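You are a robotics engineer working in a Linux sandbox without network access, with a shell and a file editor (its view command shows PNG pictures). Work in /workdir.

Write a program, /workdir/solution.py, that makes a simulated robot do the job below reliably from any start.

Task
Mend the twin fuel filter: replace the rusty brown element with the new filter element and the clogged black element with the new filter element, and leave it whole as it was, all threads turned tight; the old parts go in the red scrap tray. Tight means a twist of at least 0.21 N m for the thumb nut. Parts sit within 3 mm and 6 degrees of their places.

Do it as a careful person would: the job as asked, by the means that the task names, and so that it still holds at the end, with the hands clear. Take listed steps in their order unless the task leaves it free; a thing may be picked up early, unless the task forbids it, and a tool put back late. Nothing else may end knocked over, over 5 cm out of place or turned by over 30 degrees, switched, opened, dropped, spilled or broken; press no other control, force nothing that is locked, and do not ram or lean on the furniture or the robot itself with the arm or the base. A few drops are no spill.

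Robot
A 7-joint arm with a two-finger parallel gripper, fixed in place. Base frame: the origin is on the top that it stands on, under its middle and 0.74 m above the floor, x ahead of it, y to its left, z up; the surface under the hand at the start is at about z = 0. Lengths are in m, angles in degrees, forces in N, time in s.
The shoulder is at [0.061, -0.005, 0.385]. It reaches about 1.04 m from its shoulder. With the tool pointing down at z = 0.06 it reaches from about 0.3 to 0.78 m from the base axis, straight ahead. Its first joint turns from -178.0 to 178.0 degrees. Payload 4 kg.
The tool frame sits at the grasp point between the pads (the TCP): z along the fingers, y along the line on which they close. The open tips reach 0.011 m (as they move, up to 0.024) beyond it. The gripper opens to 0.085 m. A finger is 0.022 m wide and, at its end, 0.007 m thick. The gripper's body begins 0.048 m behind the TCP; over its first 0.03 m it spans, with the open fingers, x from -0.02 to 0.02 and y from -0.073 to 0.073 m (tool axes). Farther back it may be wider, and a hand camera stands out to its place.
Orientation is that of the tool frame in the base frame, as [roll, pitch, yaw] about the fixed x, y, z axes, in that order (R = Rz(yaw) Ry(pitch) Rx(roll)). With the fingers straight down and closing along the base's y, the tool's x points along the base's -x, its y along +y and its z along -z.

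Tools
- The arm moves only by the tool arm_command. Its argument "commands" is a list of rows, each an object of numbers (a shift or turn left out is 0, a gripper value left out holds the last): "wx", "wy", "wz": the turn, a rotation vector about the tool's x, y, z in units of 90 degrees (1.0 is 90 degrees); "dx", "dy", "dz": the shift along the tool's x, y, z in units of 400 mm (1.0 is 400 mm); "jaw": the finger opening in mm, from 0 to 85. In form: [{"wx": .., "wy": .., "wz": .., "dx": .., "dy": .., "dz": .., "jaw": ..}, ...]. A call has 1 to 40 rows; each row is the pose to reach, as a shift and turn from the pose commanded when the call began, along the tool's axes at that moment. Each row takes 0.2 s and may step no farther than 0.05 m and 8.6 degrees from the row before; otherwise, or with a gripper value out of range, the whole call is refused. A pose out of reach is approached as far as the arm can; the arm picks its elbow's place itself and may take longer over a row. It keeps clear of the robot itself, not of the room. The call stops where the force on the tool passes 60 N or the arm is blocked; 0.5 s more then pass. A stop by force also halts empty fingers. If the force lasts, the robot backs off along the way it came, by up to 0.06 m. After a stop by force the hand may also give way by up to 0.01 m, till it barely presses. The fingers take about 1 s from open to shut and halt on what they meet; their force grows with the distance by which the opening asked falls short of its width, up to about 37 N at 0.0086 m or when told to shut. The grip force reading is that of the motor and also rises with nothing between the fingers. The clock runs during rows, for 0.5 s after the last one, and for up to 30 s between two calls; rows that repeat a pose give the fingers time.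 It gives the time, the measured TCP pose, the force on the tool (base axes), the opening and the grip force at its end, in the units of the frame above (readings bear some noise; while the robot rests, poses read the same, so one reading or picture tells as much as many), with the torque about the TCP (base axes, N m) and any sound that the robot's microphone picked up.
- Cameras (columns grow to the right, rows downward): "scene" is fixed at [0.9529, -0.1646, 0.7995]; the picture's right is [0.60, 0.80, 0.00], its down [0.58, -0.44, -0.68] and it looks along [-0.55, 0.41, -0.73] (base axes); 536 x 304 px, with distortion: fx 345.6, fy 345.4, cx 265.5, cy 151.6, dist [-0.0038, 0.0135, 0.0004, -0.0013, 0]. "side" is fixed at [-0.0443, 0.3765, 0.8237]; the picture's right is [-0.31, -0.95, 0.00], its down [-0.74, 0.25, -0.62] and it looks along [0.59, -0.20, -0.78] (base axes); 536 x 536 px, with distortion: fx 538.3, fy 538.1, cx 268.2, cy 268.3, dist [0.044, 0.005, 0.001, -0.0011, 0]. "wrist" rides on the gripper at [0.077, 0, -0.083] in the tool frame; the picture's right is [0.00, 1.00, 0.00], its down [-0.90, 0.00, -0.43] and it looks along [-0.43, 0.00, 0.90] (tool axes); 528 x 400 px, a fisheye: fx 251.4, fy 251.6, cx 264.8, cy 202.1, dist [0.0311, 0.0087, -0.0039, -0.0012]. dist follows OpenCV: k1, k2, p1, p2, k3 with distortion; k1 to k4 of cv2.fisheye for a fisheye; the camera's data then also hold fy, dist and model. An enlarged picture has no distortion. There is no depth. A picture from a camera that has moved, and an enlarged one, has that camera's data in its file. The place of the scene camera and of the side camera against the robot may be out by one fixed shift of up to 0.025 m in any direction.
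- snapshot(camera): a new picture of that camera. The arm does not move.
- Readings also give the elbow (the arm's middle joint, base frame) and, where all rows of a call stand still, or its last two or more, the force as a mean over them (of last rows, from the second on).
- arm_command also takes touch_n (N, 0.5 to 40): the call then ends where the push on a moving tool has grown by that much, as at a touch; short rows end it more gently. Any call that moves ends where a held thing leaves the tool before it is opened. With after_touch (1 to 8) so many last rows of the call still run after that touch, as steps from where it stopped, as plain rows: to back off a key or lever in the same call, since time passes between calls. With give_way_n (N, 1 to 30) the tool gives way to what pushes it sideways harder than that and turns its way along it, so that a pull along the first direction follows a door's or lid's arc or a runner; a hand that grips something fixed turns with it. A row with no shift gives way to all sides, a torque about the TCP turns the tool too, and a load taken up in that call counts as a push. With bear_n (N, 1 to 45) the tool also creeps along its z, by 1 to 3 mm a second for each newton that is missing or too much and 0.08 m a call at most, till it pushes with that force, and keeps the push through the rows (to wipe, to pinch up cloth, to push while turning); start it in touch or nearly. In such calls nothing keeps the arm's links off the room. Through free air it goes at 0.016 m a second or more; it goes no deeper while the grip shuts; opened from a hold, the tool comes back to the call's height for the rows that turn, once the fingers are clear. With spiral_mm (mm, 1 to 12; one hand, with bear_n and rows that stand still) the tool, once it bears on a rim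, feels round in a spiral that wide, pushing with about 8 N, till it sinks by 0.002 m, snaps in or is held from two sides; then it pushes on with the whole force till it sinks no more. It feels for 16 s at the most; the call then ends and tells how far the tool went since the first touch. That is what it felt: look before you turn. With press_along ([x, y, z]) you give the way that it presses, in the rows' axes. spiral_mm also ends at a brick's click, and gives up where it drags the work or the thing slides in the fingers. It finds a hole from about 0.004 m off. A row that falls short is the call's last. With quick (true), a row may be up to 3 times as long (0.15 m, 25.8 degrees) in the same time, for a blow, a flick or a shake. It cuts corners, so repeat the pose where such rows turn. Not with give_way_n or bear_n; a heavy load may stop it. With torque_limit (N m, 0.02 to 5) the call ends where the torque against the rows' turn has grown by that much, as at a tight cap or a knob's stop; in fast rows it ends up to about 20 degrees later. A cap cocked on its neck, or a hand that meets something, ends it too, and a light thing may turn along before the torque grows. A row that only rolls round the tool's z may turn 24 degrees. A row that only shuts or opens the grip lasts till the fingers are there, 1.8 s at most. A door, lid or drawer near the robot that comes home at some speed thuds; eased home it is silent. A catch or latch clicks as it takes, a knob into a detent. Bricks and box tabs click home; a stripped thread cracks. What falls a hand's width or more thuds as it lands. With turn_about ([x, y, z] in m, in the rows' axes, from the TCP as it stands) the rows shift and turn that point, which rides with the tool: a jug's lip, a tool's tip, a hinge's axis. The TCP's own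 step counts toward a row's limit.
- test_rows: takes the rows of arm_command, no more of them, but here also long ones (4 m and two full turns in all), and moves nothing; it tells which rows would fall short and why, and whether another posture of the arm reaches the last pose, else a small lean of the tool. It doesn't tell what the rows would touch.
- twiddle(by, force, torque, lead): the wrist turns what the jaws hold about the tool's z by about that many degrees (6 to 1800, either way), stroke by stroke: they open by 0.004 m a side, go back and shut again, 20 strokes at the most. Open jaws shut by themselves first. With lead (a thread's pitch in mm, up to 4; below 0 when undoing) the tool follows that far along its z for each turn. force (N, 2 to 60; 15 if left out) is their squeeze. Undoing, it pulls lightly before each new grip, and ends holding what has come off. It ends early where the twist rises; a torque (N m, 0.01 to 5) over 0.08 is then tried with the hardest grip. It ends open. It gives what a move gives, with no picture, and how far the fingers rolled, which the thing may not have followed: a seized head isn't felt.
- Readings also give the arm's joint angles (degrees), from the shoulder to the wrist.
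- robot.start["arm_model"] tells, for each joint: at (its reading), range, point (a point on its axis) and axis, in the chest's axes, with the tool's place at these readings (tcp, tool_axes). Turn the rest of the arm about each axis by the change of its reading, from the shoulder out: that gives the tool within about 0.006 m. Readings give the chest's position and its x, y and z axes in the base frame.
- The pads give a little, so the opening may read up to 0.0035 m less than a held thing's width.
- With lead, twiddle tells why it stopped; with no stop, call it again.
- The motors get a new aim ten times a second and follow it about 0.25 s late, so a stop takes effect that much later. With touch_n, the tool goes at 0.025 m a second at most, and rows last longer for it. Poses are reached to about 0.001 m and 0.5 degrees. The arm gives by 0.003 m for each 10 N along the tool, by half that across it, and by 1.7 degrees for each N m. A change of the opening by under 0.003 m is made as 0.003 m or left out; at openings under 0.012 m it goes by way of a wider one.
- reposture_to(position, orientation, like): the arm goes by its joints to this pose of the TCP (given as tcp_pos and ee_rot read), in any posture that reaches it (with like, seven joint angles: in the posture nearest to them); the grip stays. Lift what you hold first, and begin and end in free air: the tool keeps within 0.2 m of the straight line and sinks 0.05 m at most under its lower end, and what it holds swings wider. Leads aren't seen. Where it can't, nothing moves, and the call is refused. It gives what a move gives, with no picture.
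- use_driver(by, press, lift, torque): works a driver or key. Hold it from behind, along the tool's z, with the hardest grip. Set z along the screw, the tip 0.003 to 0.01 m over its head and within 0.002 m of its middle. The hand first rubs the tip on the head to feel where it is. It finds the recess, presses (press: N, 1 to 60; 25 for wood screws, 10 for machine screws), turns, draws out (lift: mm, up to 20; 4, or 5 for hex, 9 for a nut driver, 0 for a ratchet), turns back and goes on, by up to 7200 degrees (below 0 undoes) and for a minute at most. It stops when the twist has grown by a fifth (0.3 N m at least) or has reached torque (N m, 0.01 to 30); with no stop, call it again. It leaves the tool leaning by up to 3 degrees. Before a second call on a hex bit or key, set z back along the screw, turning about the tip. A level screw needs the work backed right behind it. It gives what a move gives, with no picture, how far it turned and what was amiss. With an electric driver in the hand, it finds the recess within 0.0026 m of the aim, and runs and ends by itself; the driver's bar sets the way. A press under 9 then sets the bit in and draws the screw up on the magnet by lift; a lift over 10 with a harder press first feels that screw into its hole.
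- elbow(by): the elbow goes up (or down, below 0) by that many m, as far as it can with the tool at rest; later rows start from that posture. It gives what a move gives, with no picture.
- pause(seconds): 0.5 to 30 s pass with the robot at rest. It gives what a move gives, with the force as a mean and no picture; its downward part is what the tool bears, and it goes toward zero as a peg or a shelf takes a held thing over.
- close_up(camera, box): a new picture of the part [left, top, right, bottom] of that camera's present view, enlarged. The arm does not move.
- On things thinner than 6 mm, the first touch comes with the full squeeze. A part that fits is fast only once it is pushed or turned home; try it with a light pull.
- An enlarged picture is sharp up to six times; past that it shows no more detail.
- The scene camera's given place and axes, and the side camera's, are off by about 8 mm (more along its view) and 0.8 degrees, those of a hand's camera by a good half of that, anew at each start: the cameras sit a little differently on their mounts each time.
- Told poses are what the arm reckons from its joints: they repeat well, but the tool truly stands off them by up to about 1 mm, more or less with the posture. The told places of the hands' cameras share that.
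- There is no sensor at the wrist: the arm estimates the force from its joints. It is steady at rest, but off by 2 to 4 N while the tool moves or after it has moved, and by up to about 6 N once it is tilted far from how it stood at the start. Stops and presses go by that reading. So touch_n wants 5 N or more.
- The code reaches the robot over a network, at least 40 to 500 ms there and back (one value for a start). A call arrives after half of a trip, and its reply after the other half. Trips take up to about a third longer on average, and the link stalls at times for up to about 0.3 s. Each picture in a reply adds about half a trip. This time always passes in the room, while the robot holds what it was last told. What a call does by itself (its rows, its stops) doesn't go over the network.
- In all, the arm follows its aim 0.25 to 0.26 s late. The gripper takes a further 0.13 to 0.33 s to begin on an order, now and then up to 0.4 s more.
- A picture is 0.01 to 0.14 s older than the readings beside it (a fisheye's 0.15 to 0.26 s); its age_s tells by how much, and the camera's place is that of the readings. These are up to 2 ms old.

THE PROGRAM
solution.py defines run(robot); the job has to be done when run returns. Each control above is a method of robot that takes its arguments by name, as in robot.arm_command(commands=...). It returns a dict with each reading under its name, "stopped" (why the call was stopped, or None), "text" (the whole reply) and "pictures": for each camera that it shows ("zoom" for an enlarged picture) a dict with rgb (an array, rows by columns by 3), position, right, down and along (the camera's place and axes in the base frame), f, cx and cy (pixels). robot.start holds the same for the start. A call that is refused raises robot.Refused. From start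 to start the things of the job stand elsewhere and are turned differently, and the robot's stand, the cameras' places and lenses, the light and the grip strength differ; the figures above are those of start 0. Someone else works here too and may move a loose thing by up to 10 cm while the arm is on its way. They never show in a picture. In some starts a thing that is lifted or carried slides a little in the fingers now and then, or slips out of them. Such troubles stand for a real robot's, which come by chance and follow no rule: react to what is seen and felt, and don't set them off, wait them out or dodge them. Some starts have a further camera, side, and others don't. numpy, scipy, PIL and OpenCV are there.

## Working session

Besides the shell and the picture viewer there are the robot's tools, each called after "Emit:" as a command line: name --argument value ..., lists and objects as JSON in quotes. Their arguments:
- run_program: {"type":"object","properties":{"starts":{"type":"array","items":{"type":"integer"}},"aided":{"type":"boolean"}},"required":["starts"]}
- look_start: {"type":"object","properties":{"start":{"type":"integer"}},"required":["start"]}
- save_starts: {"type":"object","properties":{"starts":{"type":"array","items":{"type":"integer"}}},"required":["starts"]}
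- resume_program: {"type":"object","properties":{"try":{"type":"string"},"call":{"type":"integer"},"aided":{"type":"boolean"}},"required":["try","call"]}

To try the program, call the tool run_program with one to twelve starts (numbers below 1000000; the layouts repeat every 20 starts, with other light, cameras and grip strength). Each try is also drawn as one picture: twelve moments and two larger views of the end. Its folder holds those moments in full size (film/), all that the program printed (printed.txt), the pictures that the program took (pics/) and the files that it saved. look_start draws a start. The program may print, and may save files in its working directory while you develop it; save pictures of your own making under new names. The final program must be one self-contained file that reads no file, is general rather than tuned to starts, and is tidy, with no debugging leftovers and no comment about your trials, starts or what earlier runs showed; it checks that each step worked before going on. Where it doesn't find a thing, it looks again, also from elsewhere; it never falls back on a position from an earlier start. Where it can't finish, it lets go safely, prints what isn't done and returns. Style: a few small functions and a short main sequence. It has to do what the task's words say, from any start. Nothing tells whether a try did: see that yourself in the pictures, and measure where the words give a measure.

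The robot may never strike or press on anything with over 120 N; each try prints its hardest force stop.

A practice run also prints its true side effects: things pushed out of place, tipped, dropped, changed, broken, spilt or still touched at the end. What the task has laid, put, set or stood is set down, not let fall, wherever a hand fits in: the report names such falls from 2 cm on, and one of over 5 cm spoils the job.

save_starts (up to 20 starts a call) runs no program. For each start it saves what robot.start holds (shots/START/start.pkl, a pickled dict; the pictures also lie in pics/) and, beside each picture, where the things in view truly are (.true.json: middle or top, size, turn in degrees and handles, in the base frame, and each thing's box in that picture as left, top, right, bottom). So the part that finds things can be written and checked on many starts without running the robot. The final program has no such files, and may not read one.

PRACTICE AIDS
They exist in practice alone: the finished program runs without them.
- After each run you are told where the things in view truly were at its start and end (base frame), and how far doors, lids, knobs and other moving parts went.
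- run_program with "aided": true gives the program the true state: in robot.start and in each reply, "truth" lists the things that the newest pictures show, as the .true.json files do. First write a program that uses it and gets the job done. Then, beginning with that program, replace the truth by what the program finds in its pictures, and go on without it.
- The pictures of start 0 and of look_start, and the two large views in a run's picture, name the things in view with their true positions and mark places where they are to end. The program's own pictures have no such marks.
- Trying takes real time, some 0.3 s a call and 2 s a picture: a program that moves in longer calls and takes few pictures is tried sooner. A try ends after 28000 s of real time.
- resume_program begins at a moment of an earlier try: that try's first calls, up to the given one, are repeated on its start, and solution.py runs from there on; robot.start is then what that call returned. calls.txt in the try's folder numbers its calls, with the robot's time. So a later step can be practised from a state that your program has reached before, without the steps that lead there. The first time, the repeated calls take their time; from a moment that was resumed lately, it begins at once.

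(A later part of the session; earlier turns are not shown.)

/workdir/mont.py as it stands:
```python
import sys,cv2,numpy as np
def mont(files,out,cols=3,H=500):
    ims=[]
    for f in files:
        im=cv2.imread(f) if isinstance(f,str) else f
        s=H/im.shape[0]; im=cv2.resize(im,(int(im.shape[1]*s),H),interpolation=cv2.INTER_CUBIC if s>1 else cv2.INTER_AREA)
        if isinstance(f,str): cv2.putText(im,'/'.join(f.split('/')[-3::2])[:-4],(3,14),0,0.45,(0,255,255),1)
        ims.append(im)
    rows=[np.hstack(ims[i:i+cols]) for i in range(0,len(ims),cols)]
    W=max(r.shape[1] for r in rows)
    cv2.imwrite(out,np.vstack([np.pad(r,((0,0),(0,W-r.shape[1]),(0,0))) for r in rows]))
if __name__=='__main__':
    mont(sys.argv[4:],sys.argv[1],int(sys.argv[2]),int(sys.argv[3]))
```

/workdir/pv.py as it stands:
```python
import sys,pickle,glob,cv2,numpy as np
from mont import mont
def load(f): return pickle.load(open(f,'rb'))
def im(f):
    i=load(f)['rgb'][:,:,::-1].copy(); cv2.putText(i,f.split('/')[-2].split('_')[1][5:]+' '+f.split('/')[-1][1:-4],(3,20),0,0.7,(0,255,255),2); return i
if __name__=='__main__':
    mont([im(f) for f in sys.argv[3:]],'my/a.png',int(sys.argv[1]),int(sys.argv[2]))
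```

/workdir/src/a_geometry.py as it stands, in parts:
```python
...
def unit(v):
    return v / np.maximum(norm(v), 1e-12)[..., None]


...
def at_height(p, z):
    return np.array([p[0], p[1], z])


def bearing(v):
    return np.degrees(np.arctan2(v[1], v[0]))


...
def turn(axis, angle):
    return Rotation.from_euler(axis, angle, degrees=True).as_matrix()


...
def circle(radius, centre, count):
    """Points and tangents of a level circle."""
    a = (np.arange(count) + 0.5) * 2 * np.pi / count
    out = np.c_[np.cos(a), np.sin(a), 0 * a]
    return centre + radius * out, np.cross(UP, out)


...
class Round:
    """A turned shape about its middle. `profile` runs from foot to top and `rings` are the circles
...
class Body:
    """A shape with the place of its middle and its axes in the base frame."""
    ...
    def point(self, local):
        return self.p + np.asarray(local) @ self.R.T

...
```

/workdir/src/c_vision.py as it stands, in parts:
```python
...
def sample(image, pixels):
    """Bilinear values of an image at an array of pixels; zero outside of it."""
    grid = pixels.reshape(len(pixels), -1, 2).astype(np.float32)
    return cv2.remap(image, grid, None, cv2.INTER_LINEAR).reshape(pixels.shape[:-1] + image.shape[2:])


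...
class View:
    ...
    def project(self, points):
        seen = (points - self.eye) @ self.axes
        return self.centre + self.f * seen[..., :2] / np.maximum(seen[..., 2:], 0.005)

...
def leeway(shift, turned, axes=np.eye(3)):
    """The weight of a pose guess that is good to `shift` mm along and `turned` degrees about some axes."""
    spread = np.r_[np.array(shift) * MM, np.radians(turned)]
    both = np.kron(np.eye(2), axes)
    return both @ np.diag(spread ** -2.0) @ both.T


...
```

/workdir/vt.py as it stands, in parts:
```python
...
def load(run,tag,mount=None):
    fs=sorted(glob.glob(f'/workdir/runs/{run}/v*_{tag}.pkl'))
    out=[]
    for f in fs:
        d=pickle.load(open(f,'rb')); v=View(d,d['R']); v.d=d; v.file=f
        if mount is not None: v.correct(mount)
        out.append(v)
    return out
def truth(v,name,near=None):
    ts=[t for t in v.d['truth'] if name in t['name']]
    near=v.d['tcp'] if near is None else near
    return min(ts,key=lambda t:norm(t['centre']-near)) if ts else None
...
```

View /workdir/my/a.png

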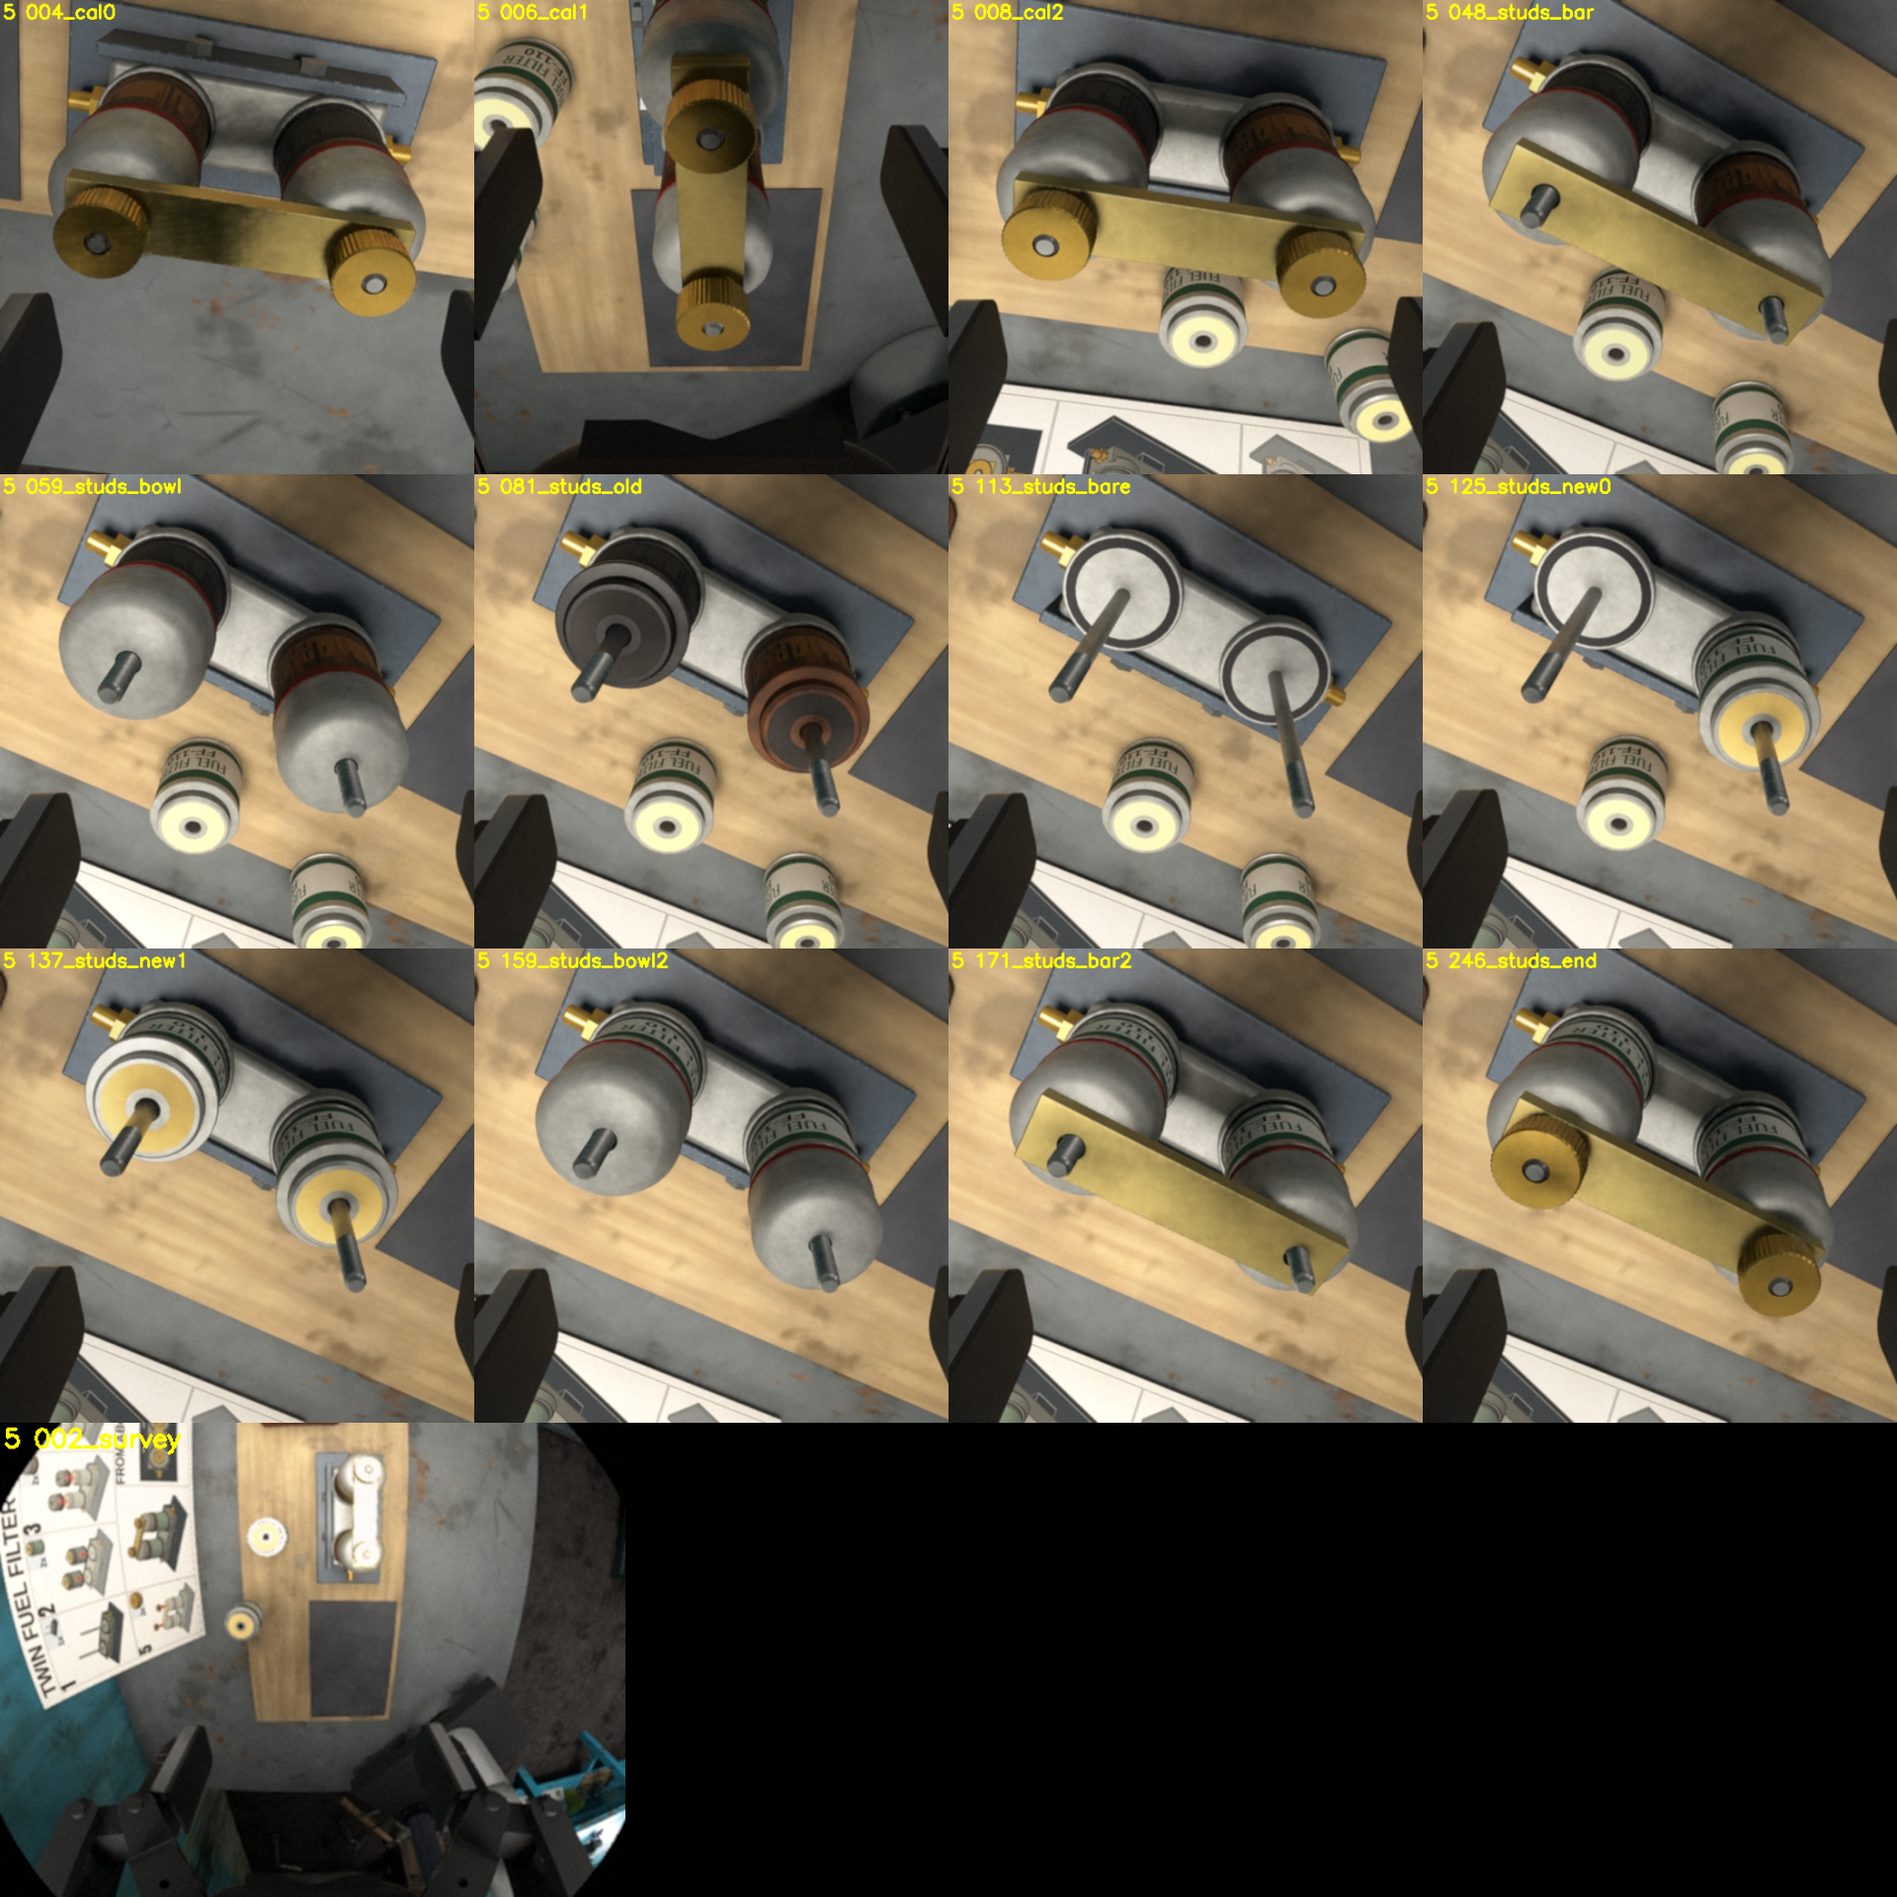

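```bash
cd /workdir && cat > meas.py <<'EOF'
from vt import *
def calib0(run):
    vs=load(run,'cal?')
    t=truth(vs[0],'clamp'); R=turn('z',t['yaw']); C=np.array(t['centre']) if not t['yaw'] else np.array([0.4843,-0.1238,0.155])
    bar=Body(BAR,C,R); B=[bar]+[Body(NUT,bar.point([x,0,0.0122])) for x in(-0.046,0.046)]+[Body(PLATE,at_height(C,0.016),R)]
    B2,m=fit(vs,B,leeway([5,5,0.3],[.01,.01,2]),reaches=(25,25,20,15,12,10,8,6,4,3,2,2,2),mount_prior=leeway([4]*3,[.5]*3))
    return B2[0],m
def power(v,P,T):
    px=v.project(P); al=unit(v.project(P+1e-4*T)-px); nx,ny=-al[...,1],al[...,0]
    xx,xy,yy=np.moveaxis(sample(v.tensor,px),-1,0)
    p=np.maximum(xx*nx*nx+2*xy*nx*ny+yy*ny*ny,0); return np.sqrt(p)*p/(xx+yy+1e-9)
def ringmap(v,p,R,rs,zs,sector):
    a=np.radians(bearing((v.eye-p)@R)+np.linspace(*sector,40)); o=np.c_[np.cos(a),np.sin(a),0*a]
    P=p+(rs[None,:,None,None]*o+zs[:,None,None,None]*UP)@R.T
    return power(v,P,np.cross(UP,o)@R.T).mean(-1)
def grid(im,xs,zs,sc,step=5):
    im=cv2.resize(im[::-1],None,fx=sc,fy=sc,interpolation=cv2.INTER_LINEAR)
    for x in range(int(np.ceil(xs[0]*1000/step))*step,int(xs[-1]*1000)+1,step):
        X=int((np.interp(x/1000,xs,np.arange(len(xs)))+.5)*sc); cv2.putText(im,str(x),(X-8,12),0,0.4,(255,255,255),1)
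        for z in range(int(np.ceil(zs[0]*1000/step))*step,int(zs[-1]*1000)+1,step):
            Z=int((len(zs)-np.interp(z/1000,zs,np.arange(len(zs)))-.5)*sc); cv2.circle(im,(X,Z),1,(255,255,255),-1); cv2.putText(im,str(z),(0,Z+4),0,0.4,(255,255,255),1)
    return im
def rgbmap(ms): 
    ms=list(ms)+[ms[0]*0]*(3-len(ms))
    return (np.clip(np.dstack([m/max(np.percentile(m,99.5),1e-9) for m in ms]),0,1)*255).astype(np.uint8)
if __name__=='__main__':
    run='006_start5'; bar,m=calib0(run); print(m*1000,bar.p)
    F=Body(None,at_height(bar.p,0),bar.R)
    c=load(run,'cal?',m); sb=load(run,'studs_bare',m)[0]
    zs=np.arange(0,0.08,0.0005); vs=np.arange(-0.07,0.07,0.0005); us=np.linspace(-0.1,0.1,60)
    P=F.point(np.stack(np.broadcast_arrays(us[None,None],vs[None,:,None],zs[:,None,None]),-1))
    a=grid(rgbmap([power(v,P,F.R[:,0]).mean(-1) for v in (c[0],c[1],c[2])]),vs,zs,4,10)
    us=np.arange(-0.12,0.12,0.0005); vs=np.linspace(-0.05,0.05,60)
    P=F.point(np.stack(np.broadcast_arrays(us[None,:,None],vs[None,None],zs[:,None,None]),-1))
    b=grid(rgbmap([power(v,P,F.R[:,1]).mean(-1) for v in (c[0],c[1],c[2])]),us,zs,4,10)
    mont([a,b],'my/a.png',1,640)
    print(sb.d['truth'])
EOF
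python meas.py
```

```text
[ 1.02 -0.7   2.14 -3.92 12.54 -2.17] [ 0.48 -0.12  0.16]
[{'name': 'clamp bar', 'centre': [0.435, -0.428, 0.004], 'size': [0.124, 0.026, 0.008], 'yaw': -45.0, 'tilt': 0, 'foot_top_z': [0.0, 0.008]}, {'name': 'new filter element', 'centre': [0.491, 0.108, 0.042], 'size': [0.056, 0.056, 0.06], 'yaw': 171.0, 'tilt': 0, 'foot_top_z': [0.012, 0.072]}, {'name': 'filter bowl', 'centre': [0.384, -0.251, 0.018], 'size': [0.056, 0.056, 0.035], 'yaw': -45.0, 'tilt': 0, 'foot_top_z': [0.0, 0.035]}, {'name': 'new filter element', 'centre': [0.552, -0.017, 0.042], 'size': [0.056, 0.056, 0.06], 'yaw': 88.0, 'tilt': 0, 'foot_top_z': [0.012, 0.072]}, {'name': 'filter bowl', 'centre': [0.456, -0.322, 0.018], 'size': [0.056, 0.056, 0.035], 'yaw': -45.0, 'tilt': 0, 'foot_top_z': [0.0, 0.035]}, {'name': 'thumb nut', 'centre': [0.308, -0.301, 0.009], 'size': [0.029, 0.029, 0.017], 'yaw': 0.0, 'tilt': 0, 'foot_top_z': [0.0, 0.017]}, {'name': 'thumb nut', 'centre': [0.35, -0.343, 0.009], 'size': [0.029, 0.029, 0.017], 'yaw': 12.0, 'tilt': 0, 'foot_top_z': [0.0, 0.017]}, {'name': 'rusty brown element', 'centre': [0.688, -0.186, 0.046], 'size': [0.056, 0.056, 0.06], 'yaw': -90.0, 'tilt': 0, 'foot_top_z': [0.016, 0.076]}, {'name': 'clogged black element', 'centre': [0.679, -0.247, 0.046], 'size': [0.056, 0.056, 0.06], 'yaw': -90.0, 'tilt': 0, 'foot_top_z': [0.016, 0.076]}, {'name': 'scrap', 'top': [0.711, -0.244, 0.016], 'size': [0.184, 0.119], 'yaw': -45.0}, {'name': 'twin filter head', 'centre': [0.484, -0.124, 0.095], 'size': [0.21, 0.104, 0.165], 'yaw': -45.0, 'tilt': 0, 'foot_top_z': [0.012, 0.177]}, {'name': 'filter board', 'centre': [0.513, -0.096, 0.007], 'size': [0.76, 0.27, 0.014], 'yaw': -45.0, 'tilt': 0, 'foot_top_z': [0.0, 0.014]}, {'name': 'red scrap tray',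 'centre': [0.711, -0.244, 0.026], 'size': [0.19, 0.125, 0.028], 'yaw': -45.0, 'tilt': 0, 'foot_top_z': [0.012, 0.04]}, {'name': 'leaflet', 'centre': [0.744, 0.112, 0.133], 'size': [0.42, 0.193, 0.265], 'yaw': -45.0, 'tilt': 0, 'foot_top_z': [0.0, 0.265]}]
```

View /workdir/my/a.png

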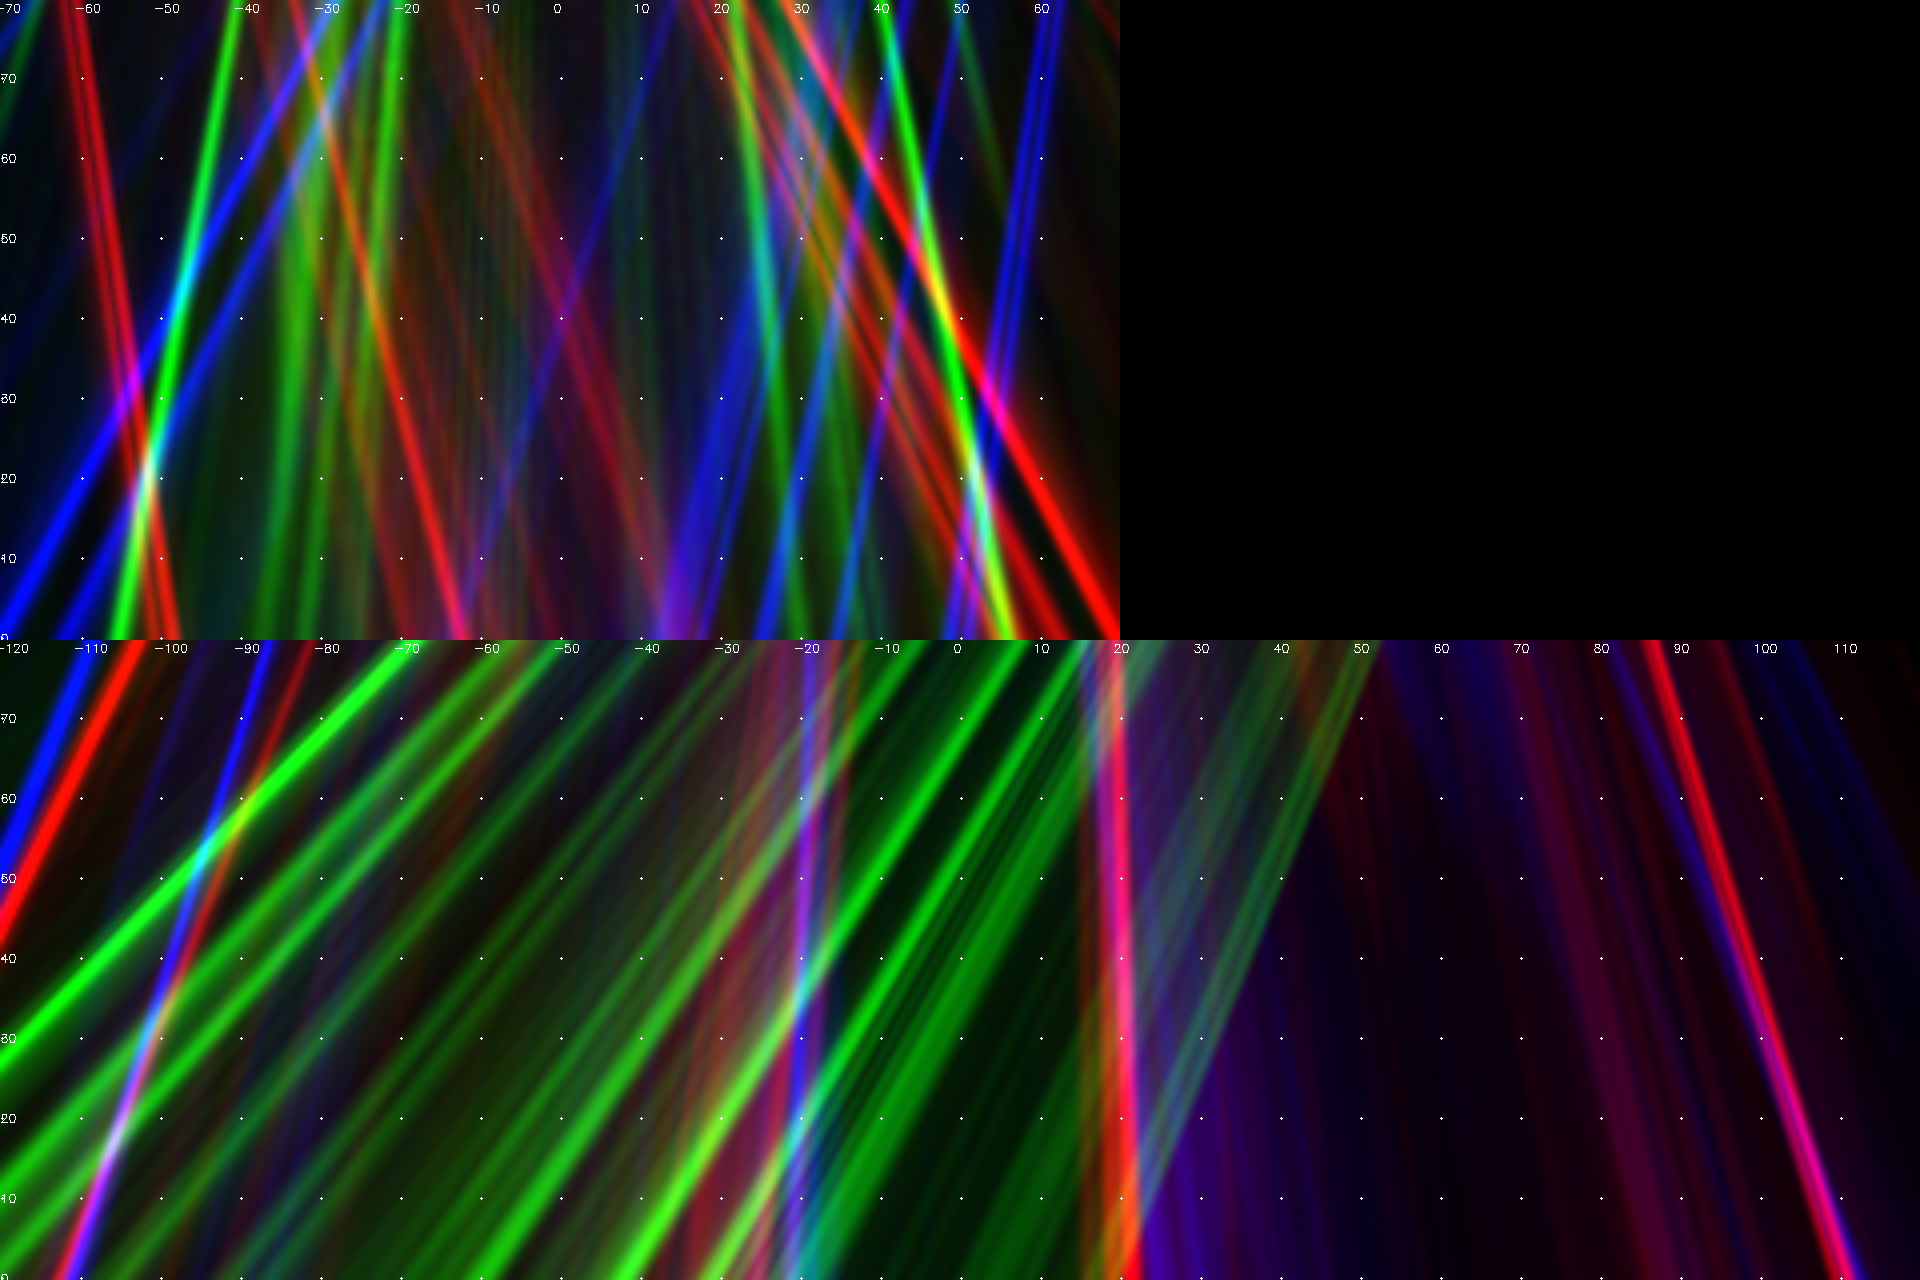

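```bash
cd /workdir && cat > meas2.py <<'EOF'
from meas import *
run='006_start5'; bar,m=calib0(run)
F=Body(None,at_height(bar.p,0),bar.R)
def rm(v,p,r1,z0,z1,sc=3):
    rs=np.arange(0,r1,0.0002); zs=np.arange(z0,z1,0.0002)
    return grid(rgbmap([ringmap(v,p,np.eye(3),rs,zs,(-40,40)),ringmap(v,p,np.eye(3),rs,zs,(60,100))+ringmap(v,p,np.eye(3),rs,zs,(-60,-100)),ringmap(v,p,np.eye(3),rs,zs,(140,220))]),rs,zs,sc)
ims=[]
for tag,k in [('studs_bare',1),('studs_new0',-1),('studs_old',-1),('studs_old',1),('studs_bowl',1)]:
    v=load(run,tag,m)[0]
    ims.append(rm(v,F.point([k*0.046,0,0]),0.036,0.055,0.182,2))
mont(ims,'my/a.png',5,ims[0].shape[0])
EOF
python meas2.py
```

```text
(no output)
```

View /workdir/my/a.png

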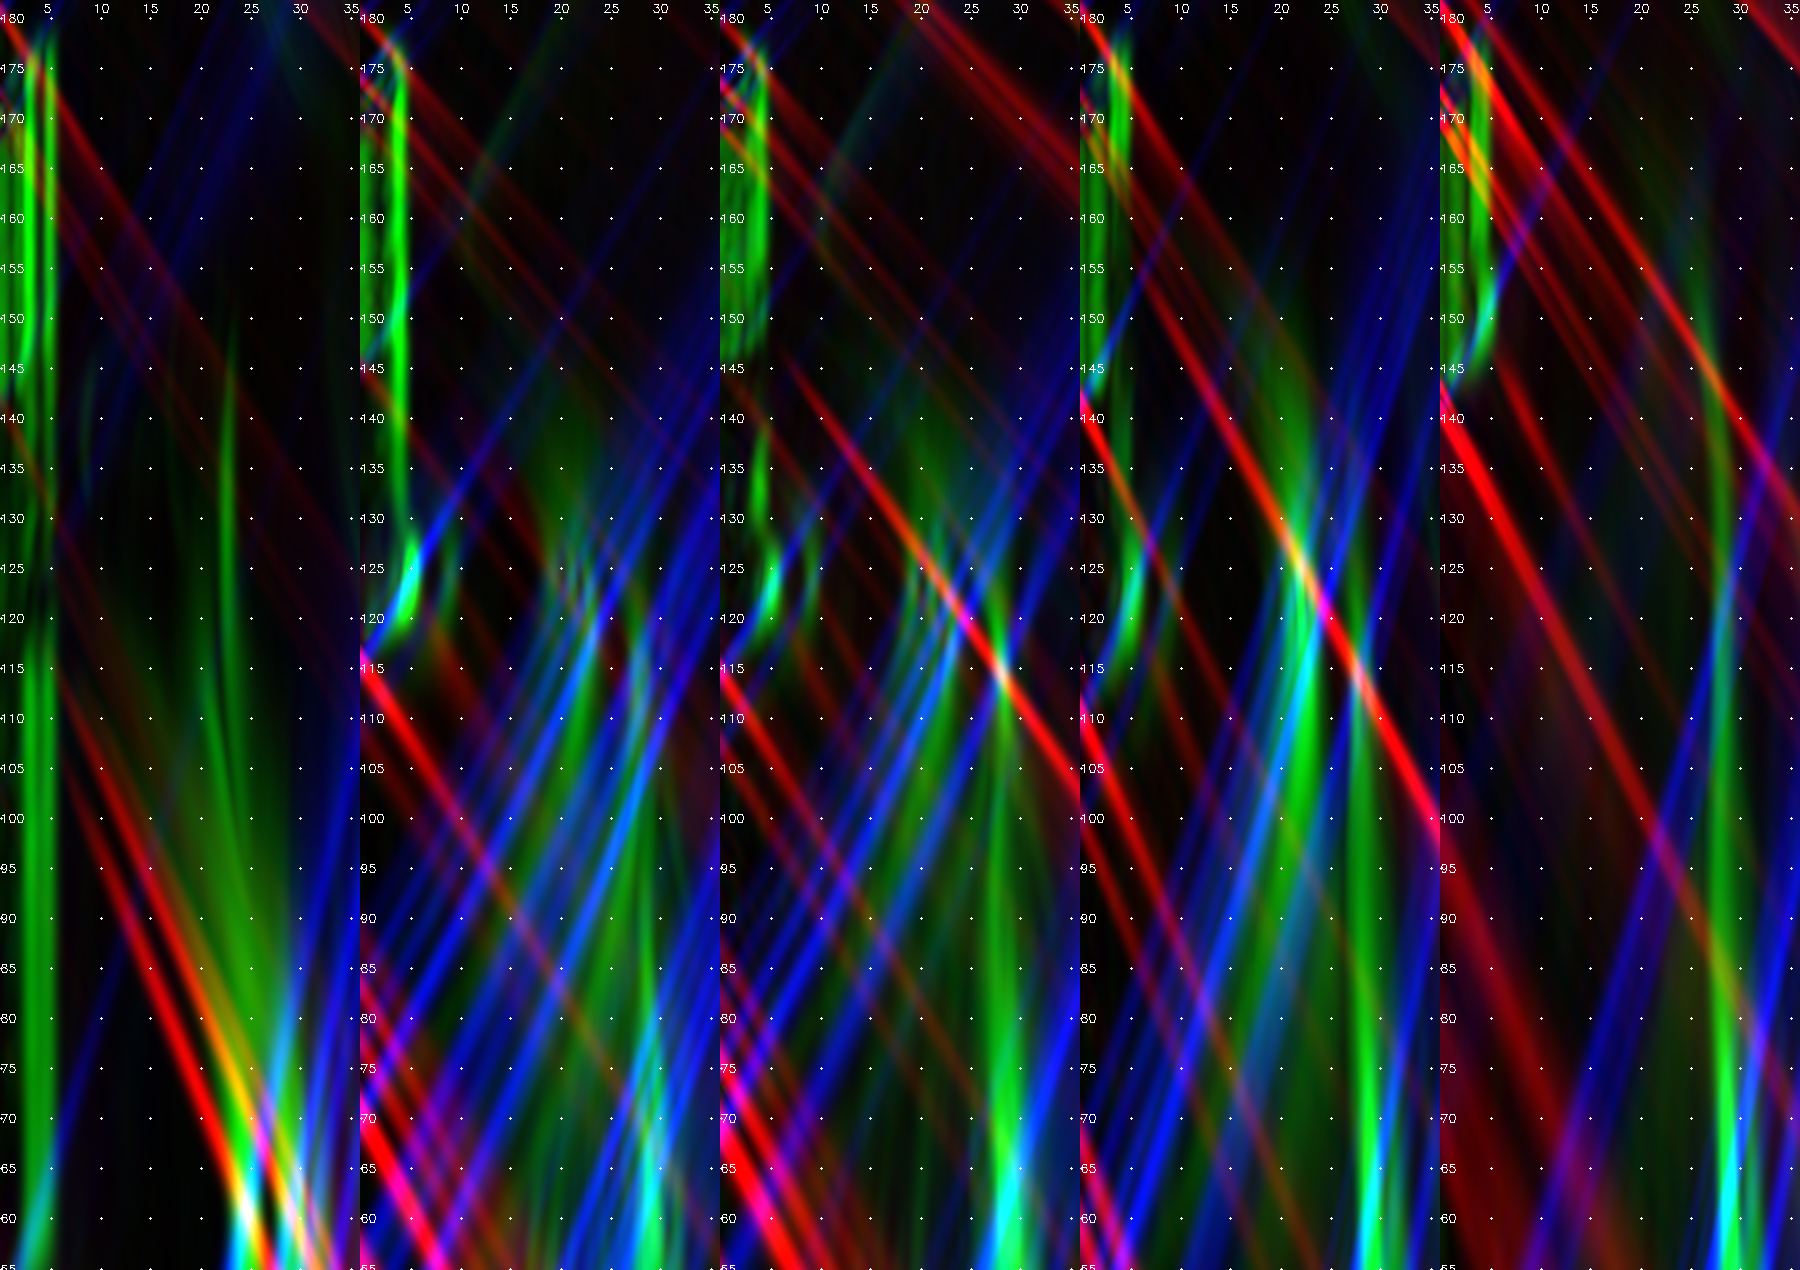

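```bash
cd /workdir && R=runs/006_start5; python pv.py 4 480 $R/v*_held_nut0.pkl $R/v*_parked_nut0.pkl $R/v*_open_nut0.pkl $R/v*_over_nut0.pkl $R/v*_held_bar.pkl $R/v*_parked_bar.pkl $R/v*_open_bar.pkl $R/v*_over_bar.pkl $R/v*_held_bowl0.pkl $R/v*_parked_bowl0.pkl $R/v*_open_bowl0.pkl $R/v*_over_bowl0.pkl $R/v*_held_clogged.pkl $R/v*_parked_clogged.pkl $R/v*_open_new0.pkl $R/v*_over_new0.pkl
```

```text
(no output)
```

View /workdir/my/a.png

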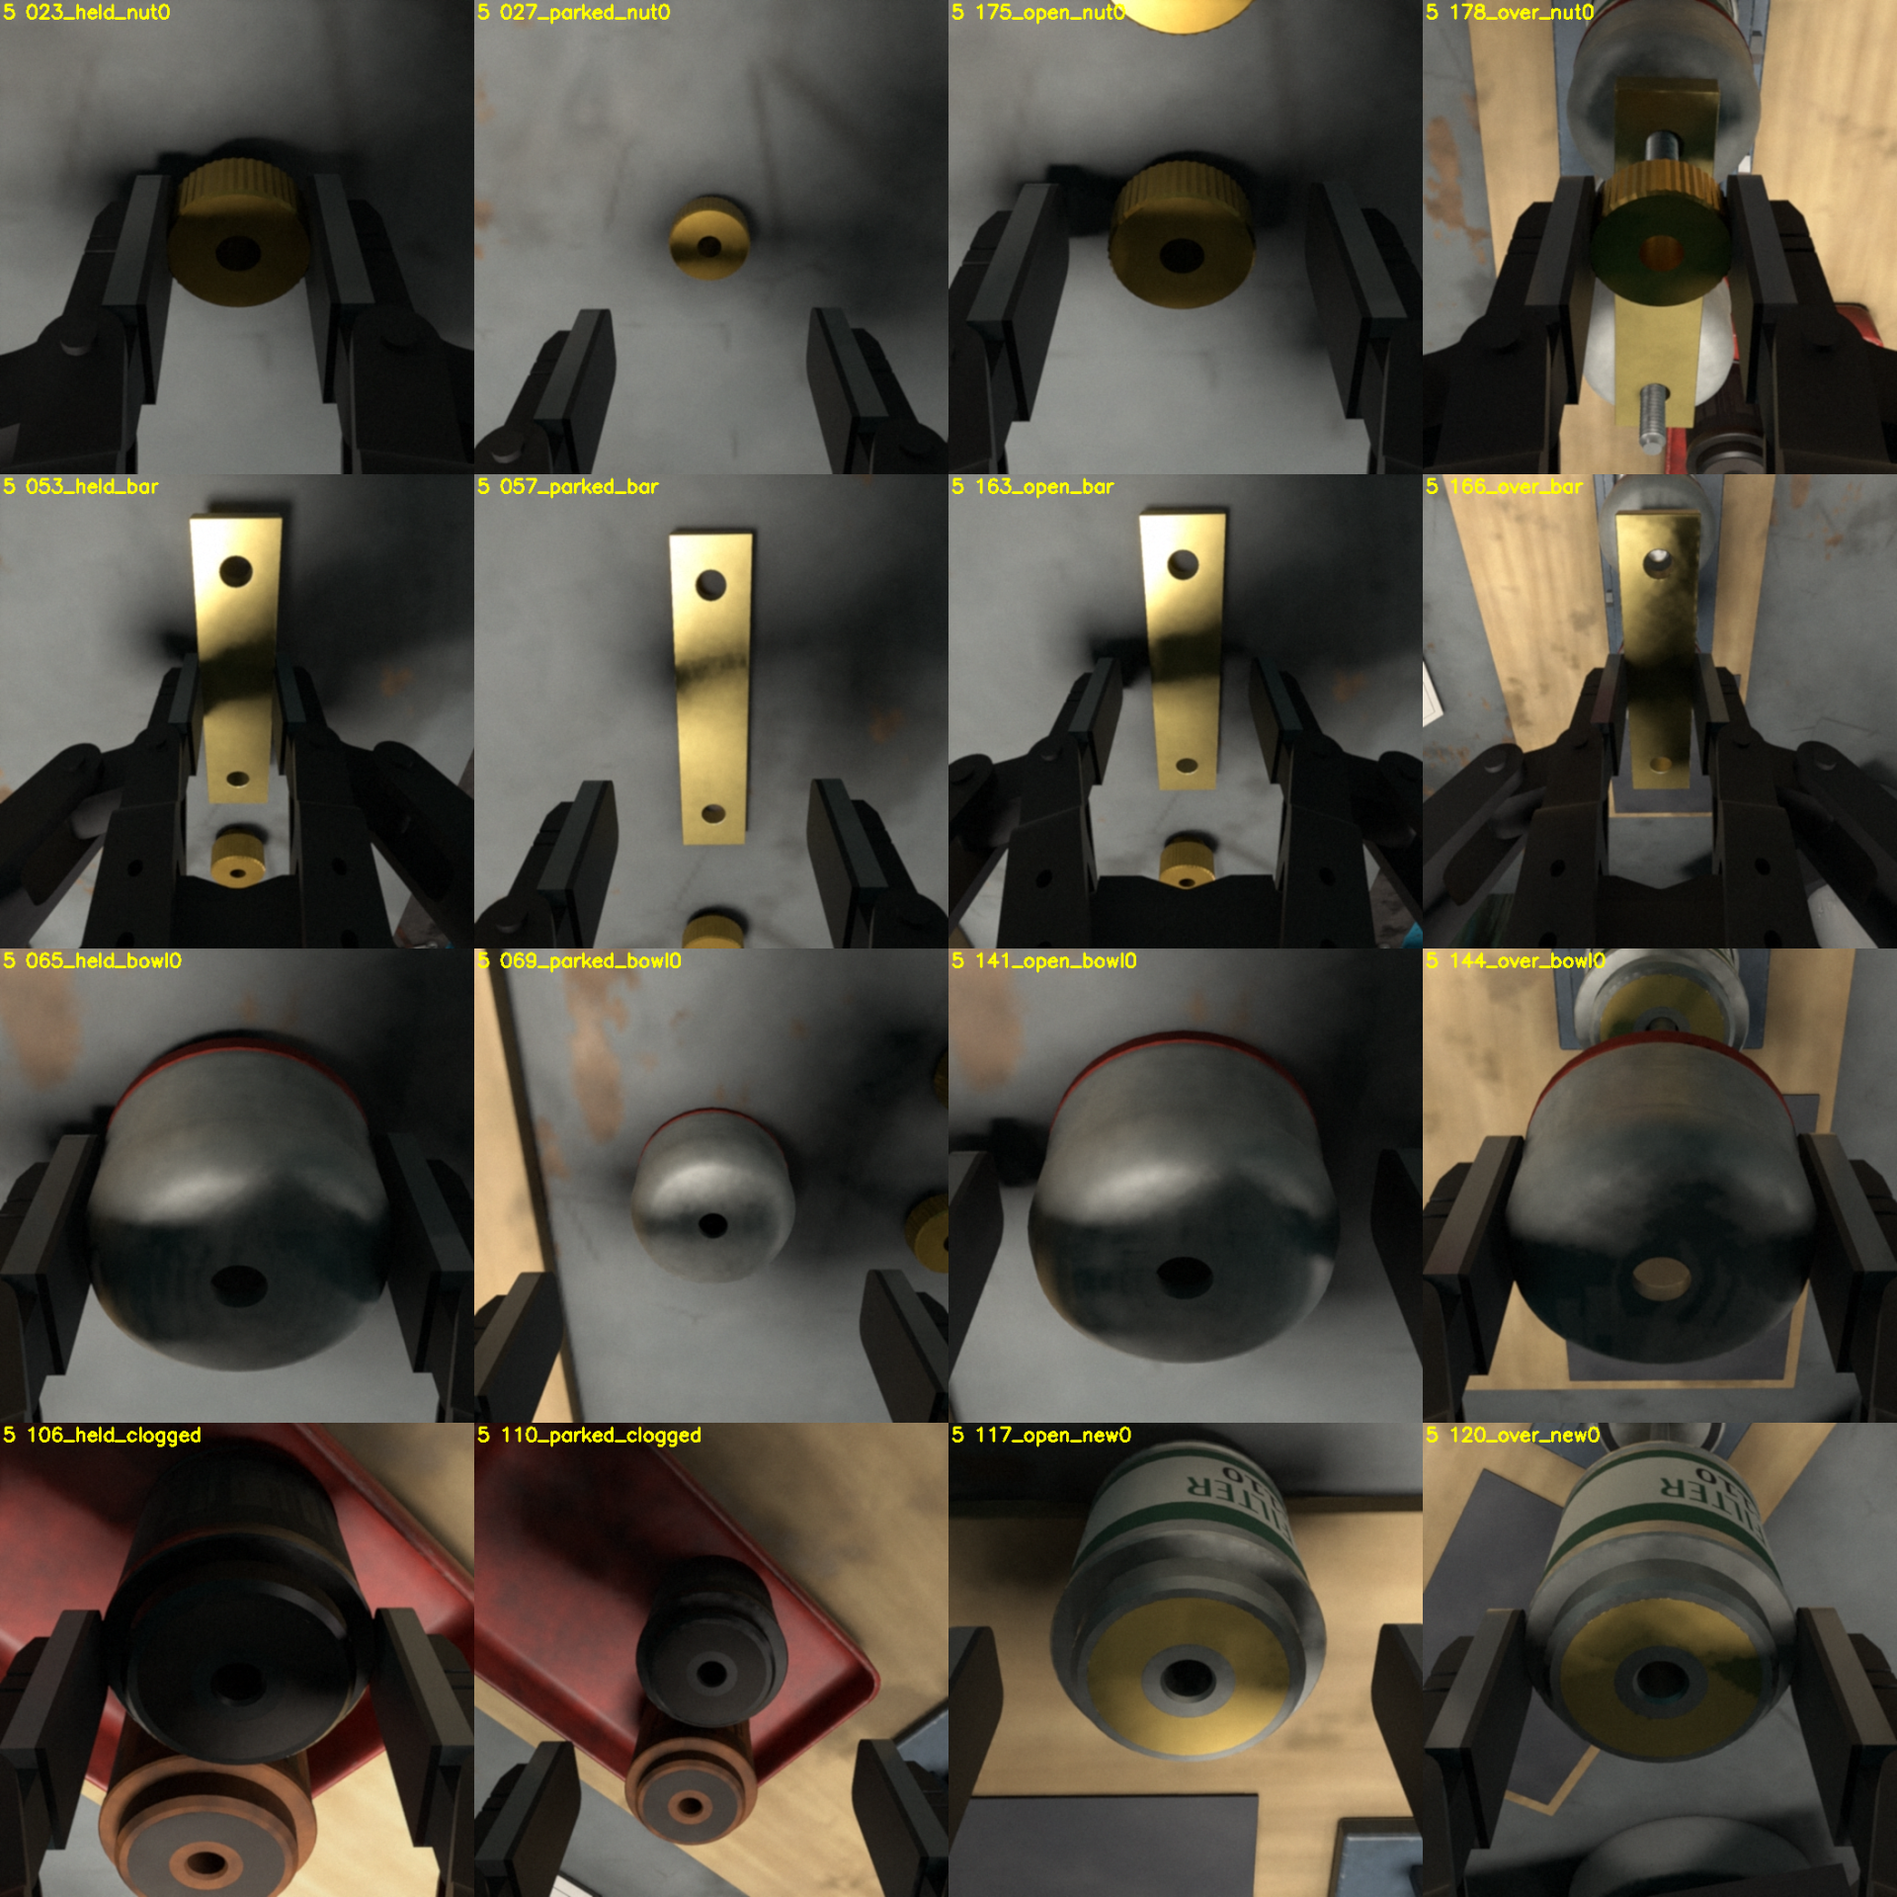

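```bash
cd /workdir && cat > meas3.py <<'EOF'
from meas import *
run='006_start5'; bar,m=calib0(run)
def rm(v,p,r1,z0,z1,sc=3):
    rs=np.arange(0,r1,0.0001); zs=np.arange(z0,z1,0.0001)
    return grid(rgbmap([ringmap(v,p,np.eye(3),rs,zs,(-30,30))**.7,(ringmap(v,p,np.eye(3),rs,zs,(60,85))+ringmap(v,p,np.eye(3),rs,zs,(-60,-85)))**.7,ringmap(v,p,np.eye(3),rs,zs,(140,220))**.7]),rs,zs,sc)
ims=[]
for tag,name,S in [('open_new0','new',Round([(27.5,0),(27.5,51),(23,52),(23,60)],[(5,60),(9,60),(19.5,60)])),('open_bowl0','bowl',Round([(28,0),(28,20),(20,35)],[(5,35),(28,0)])),('open_nut0','nut',NUT)]:
    v=load(run,tag,m)[0]; t=truth(v,name); b=Body(S,np.array(t['centre'],float))
    b2=fit([v],[b],leeway([2,2,.1],[.01]*3),reaches=(6,4,3,2,2))[0][0]; print((b2.p-b.p)*1000)
    ims.append(rm(v,b2.p-S.height/2*UP,0.032,-0.002,0.063,2))
mont(ims,'my/a.png',5,ims[0].shape[0])
EOF
python meas3.py
```

```text
[ 0.18 -0.05 -0.02]
[ 0.59 -0.27 -0.  ]
[0.22 0.5  0.  ]
```

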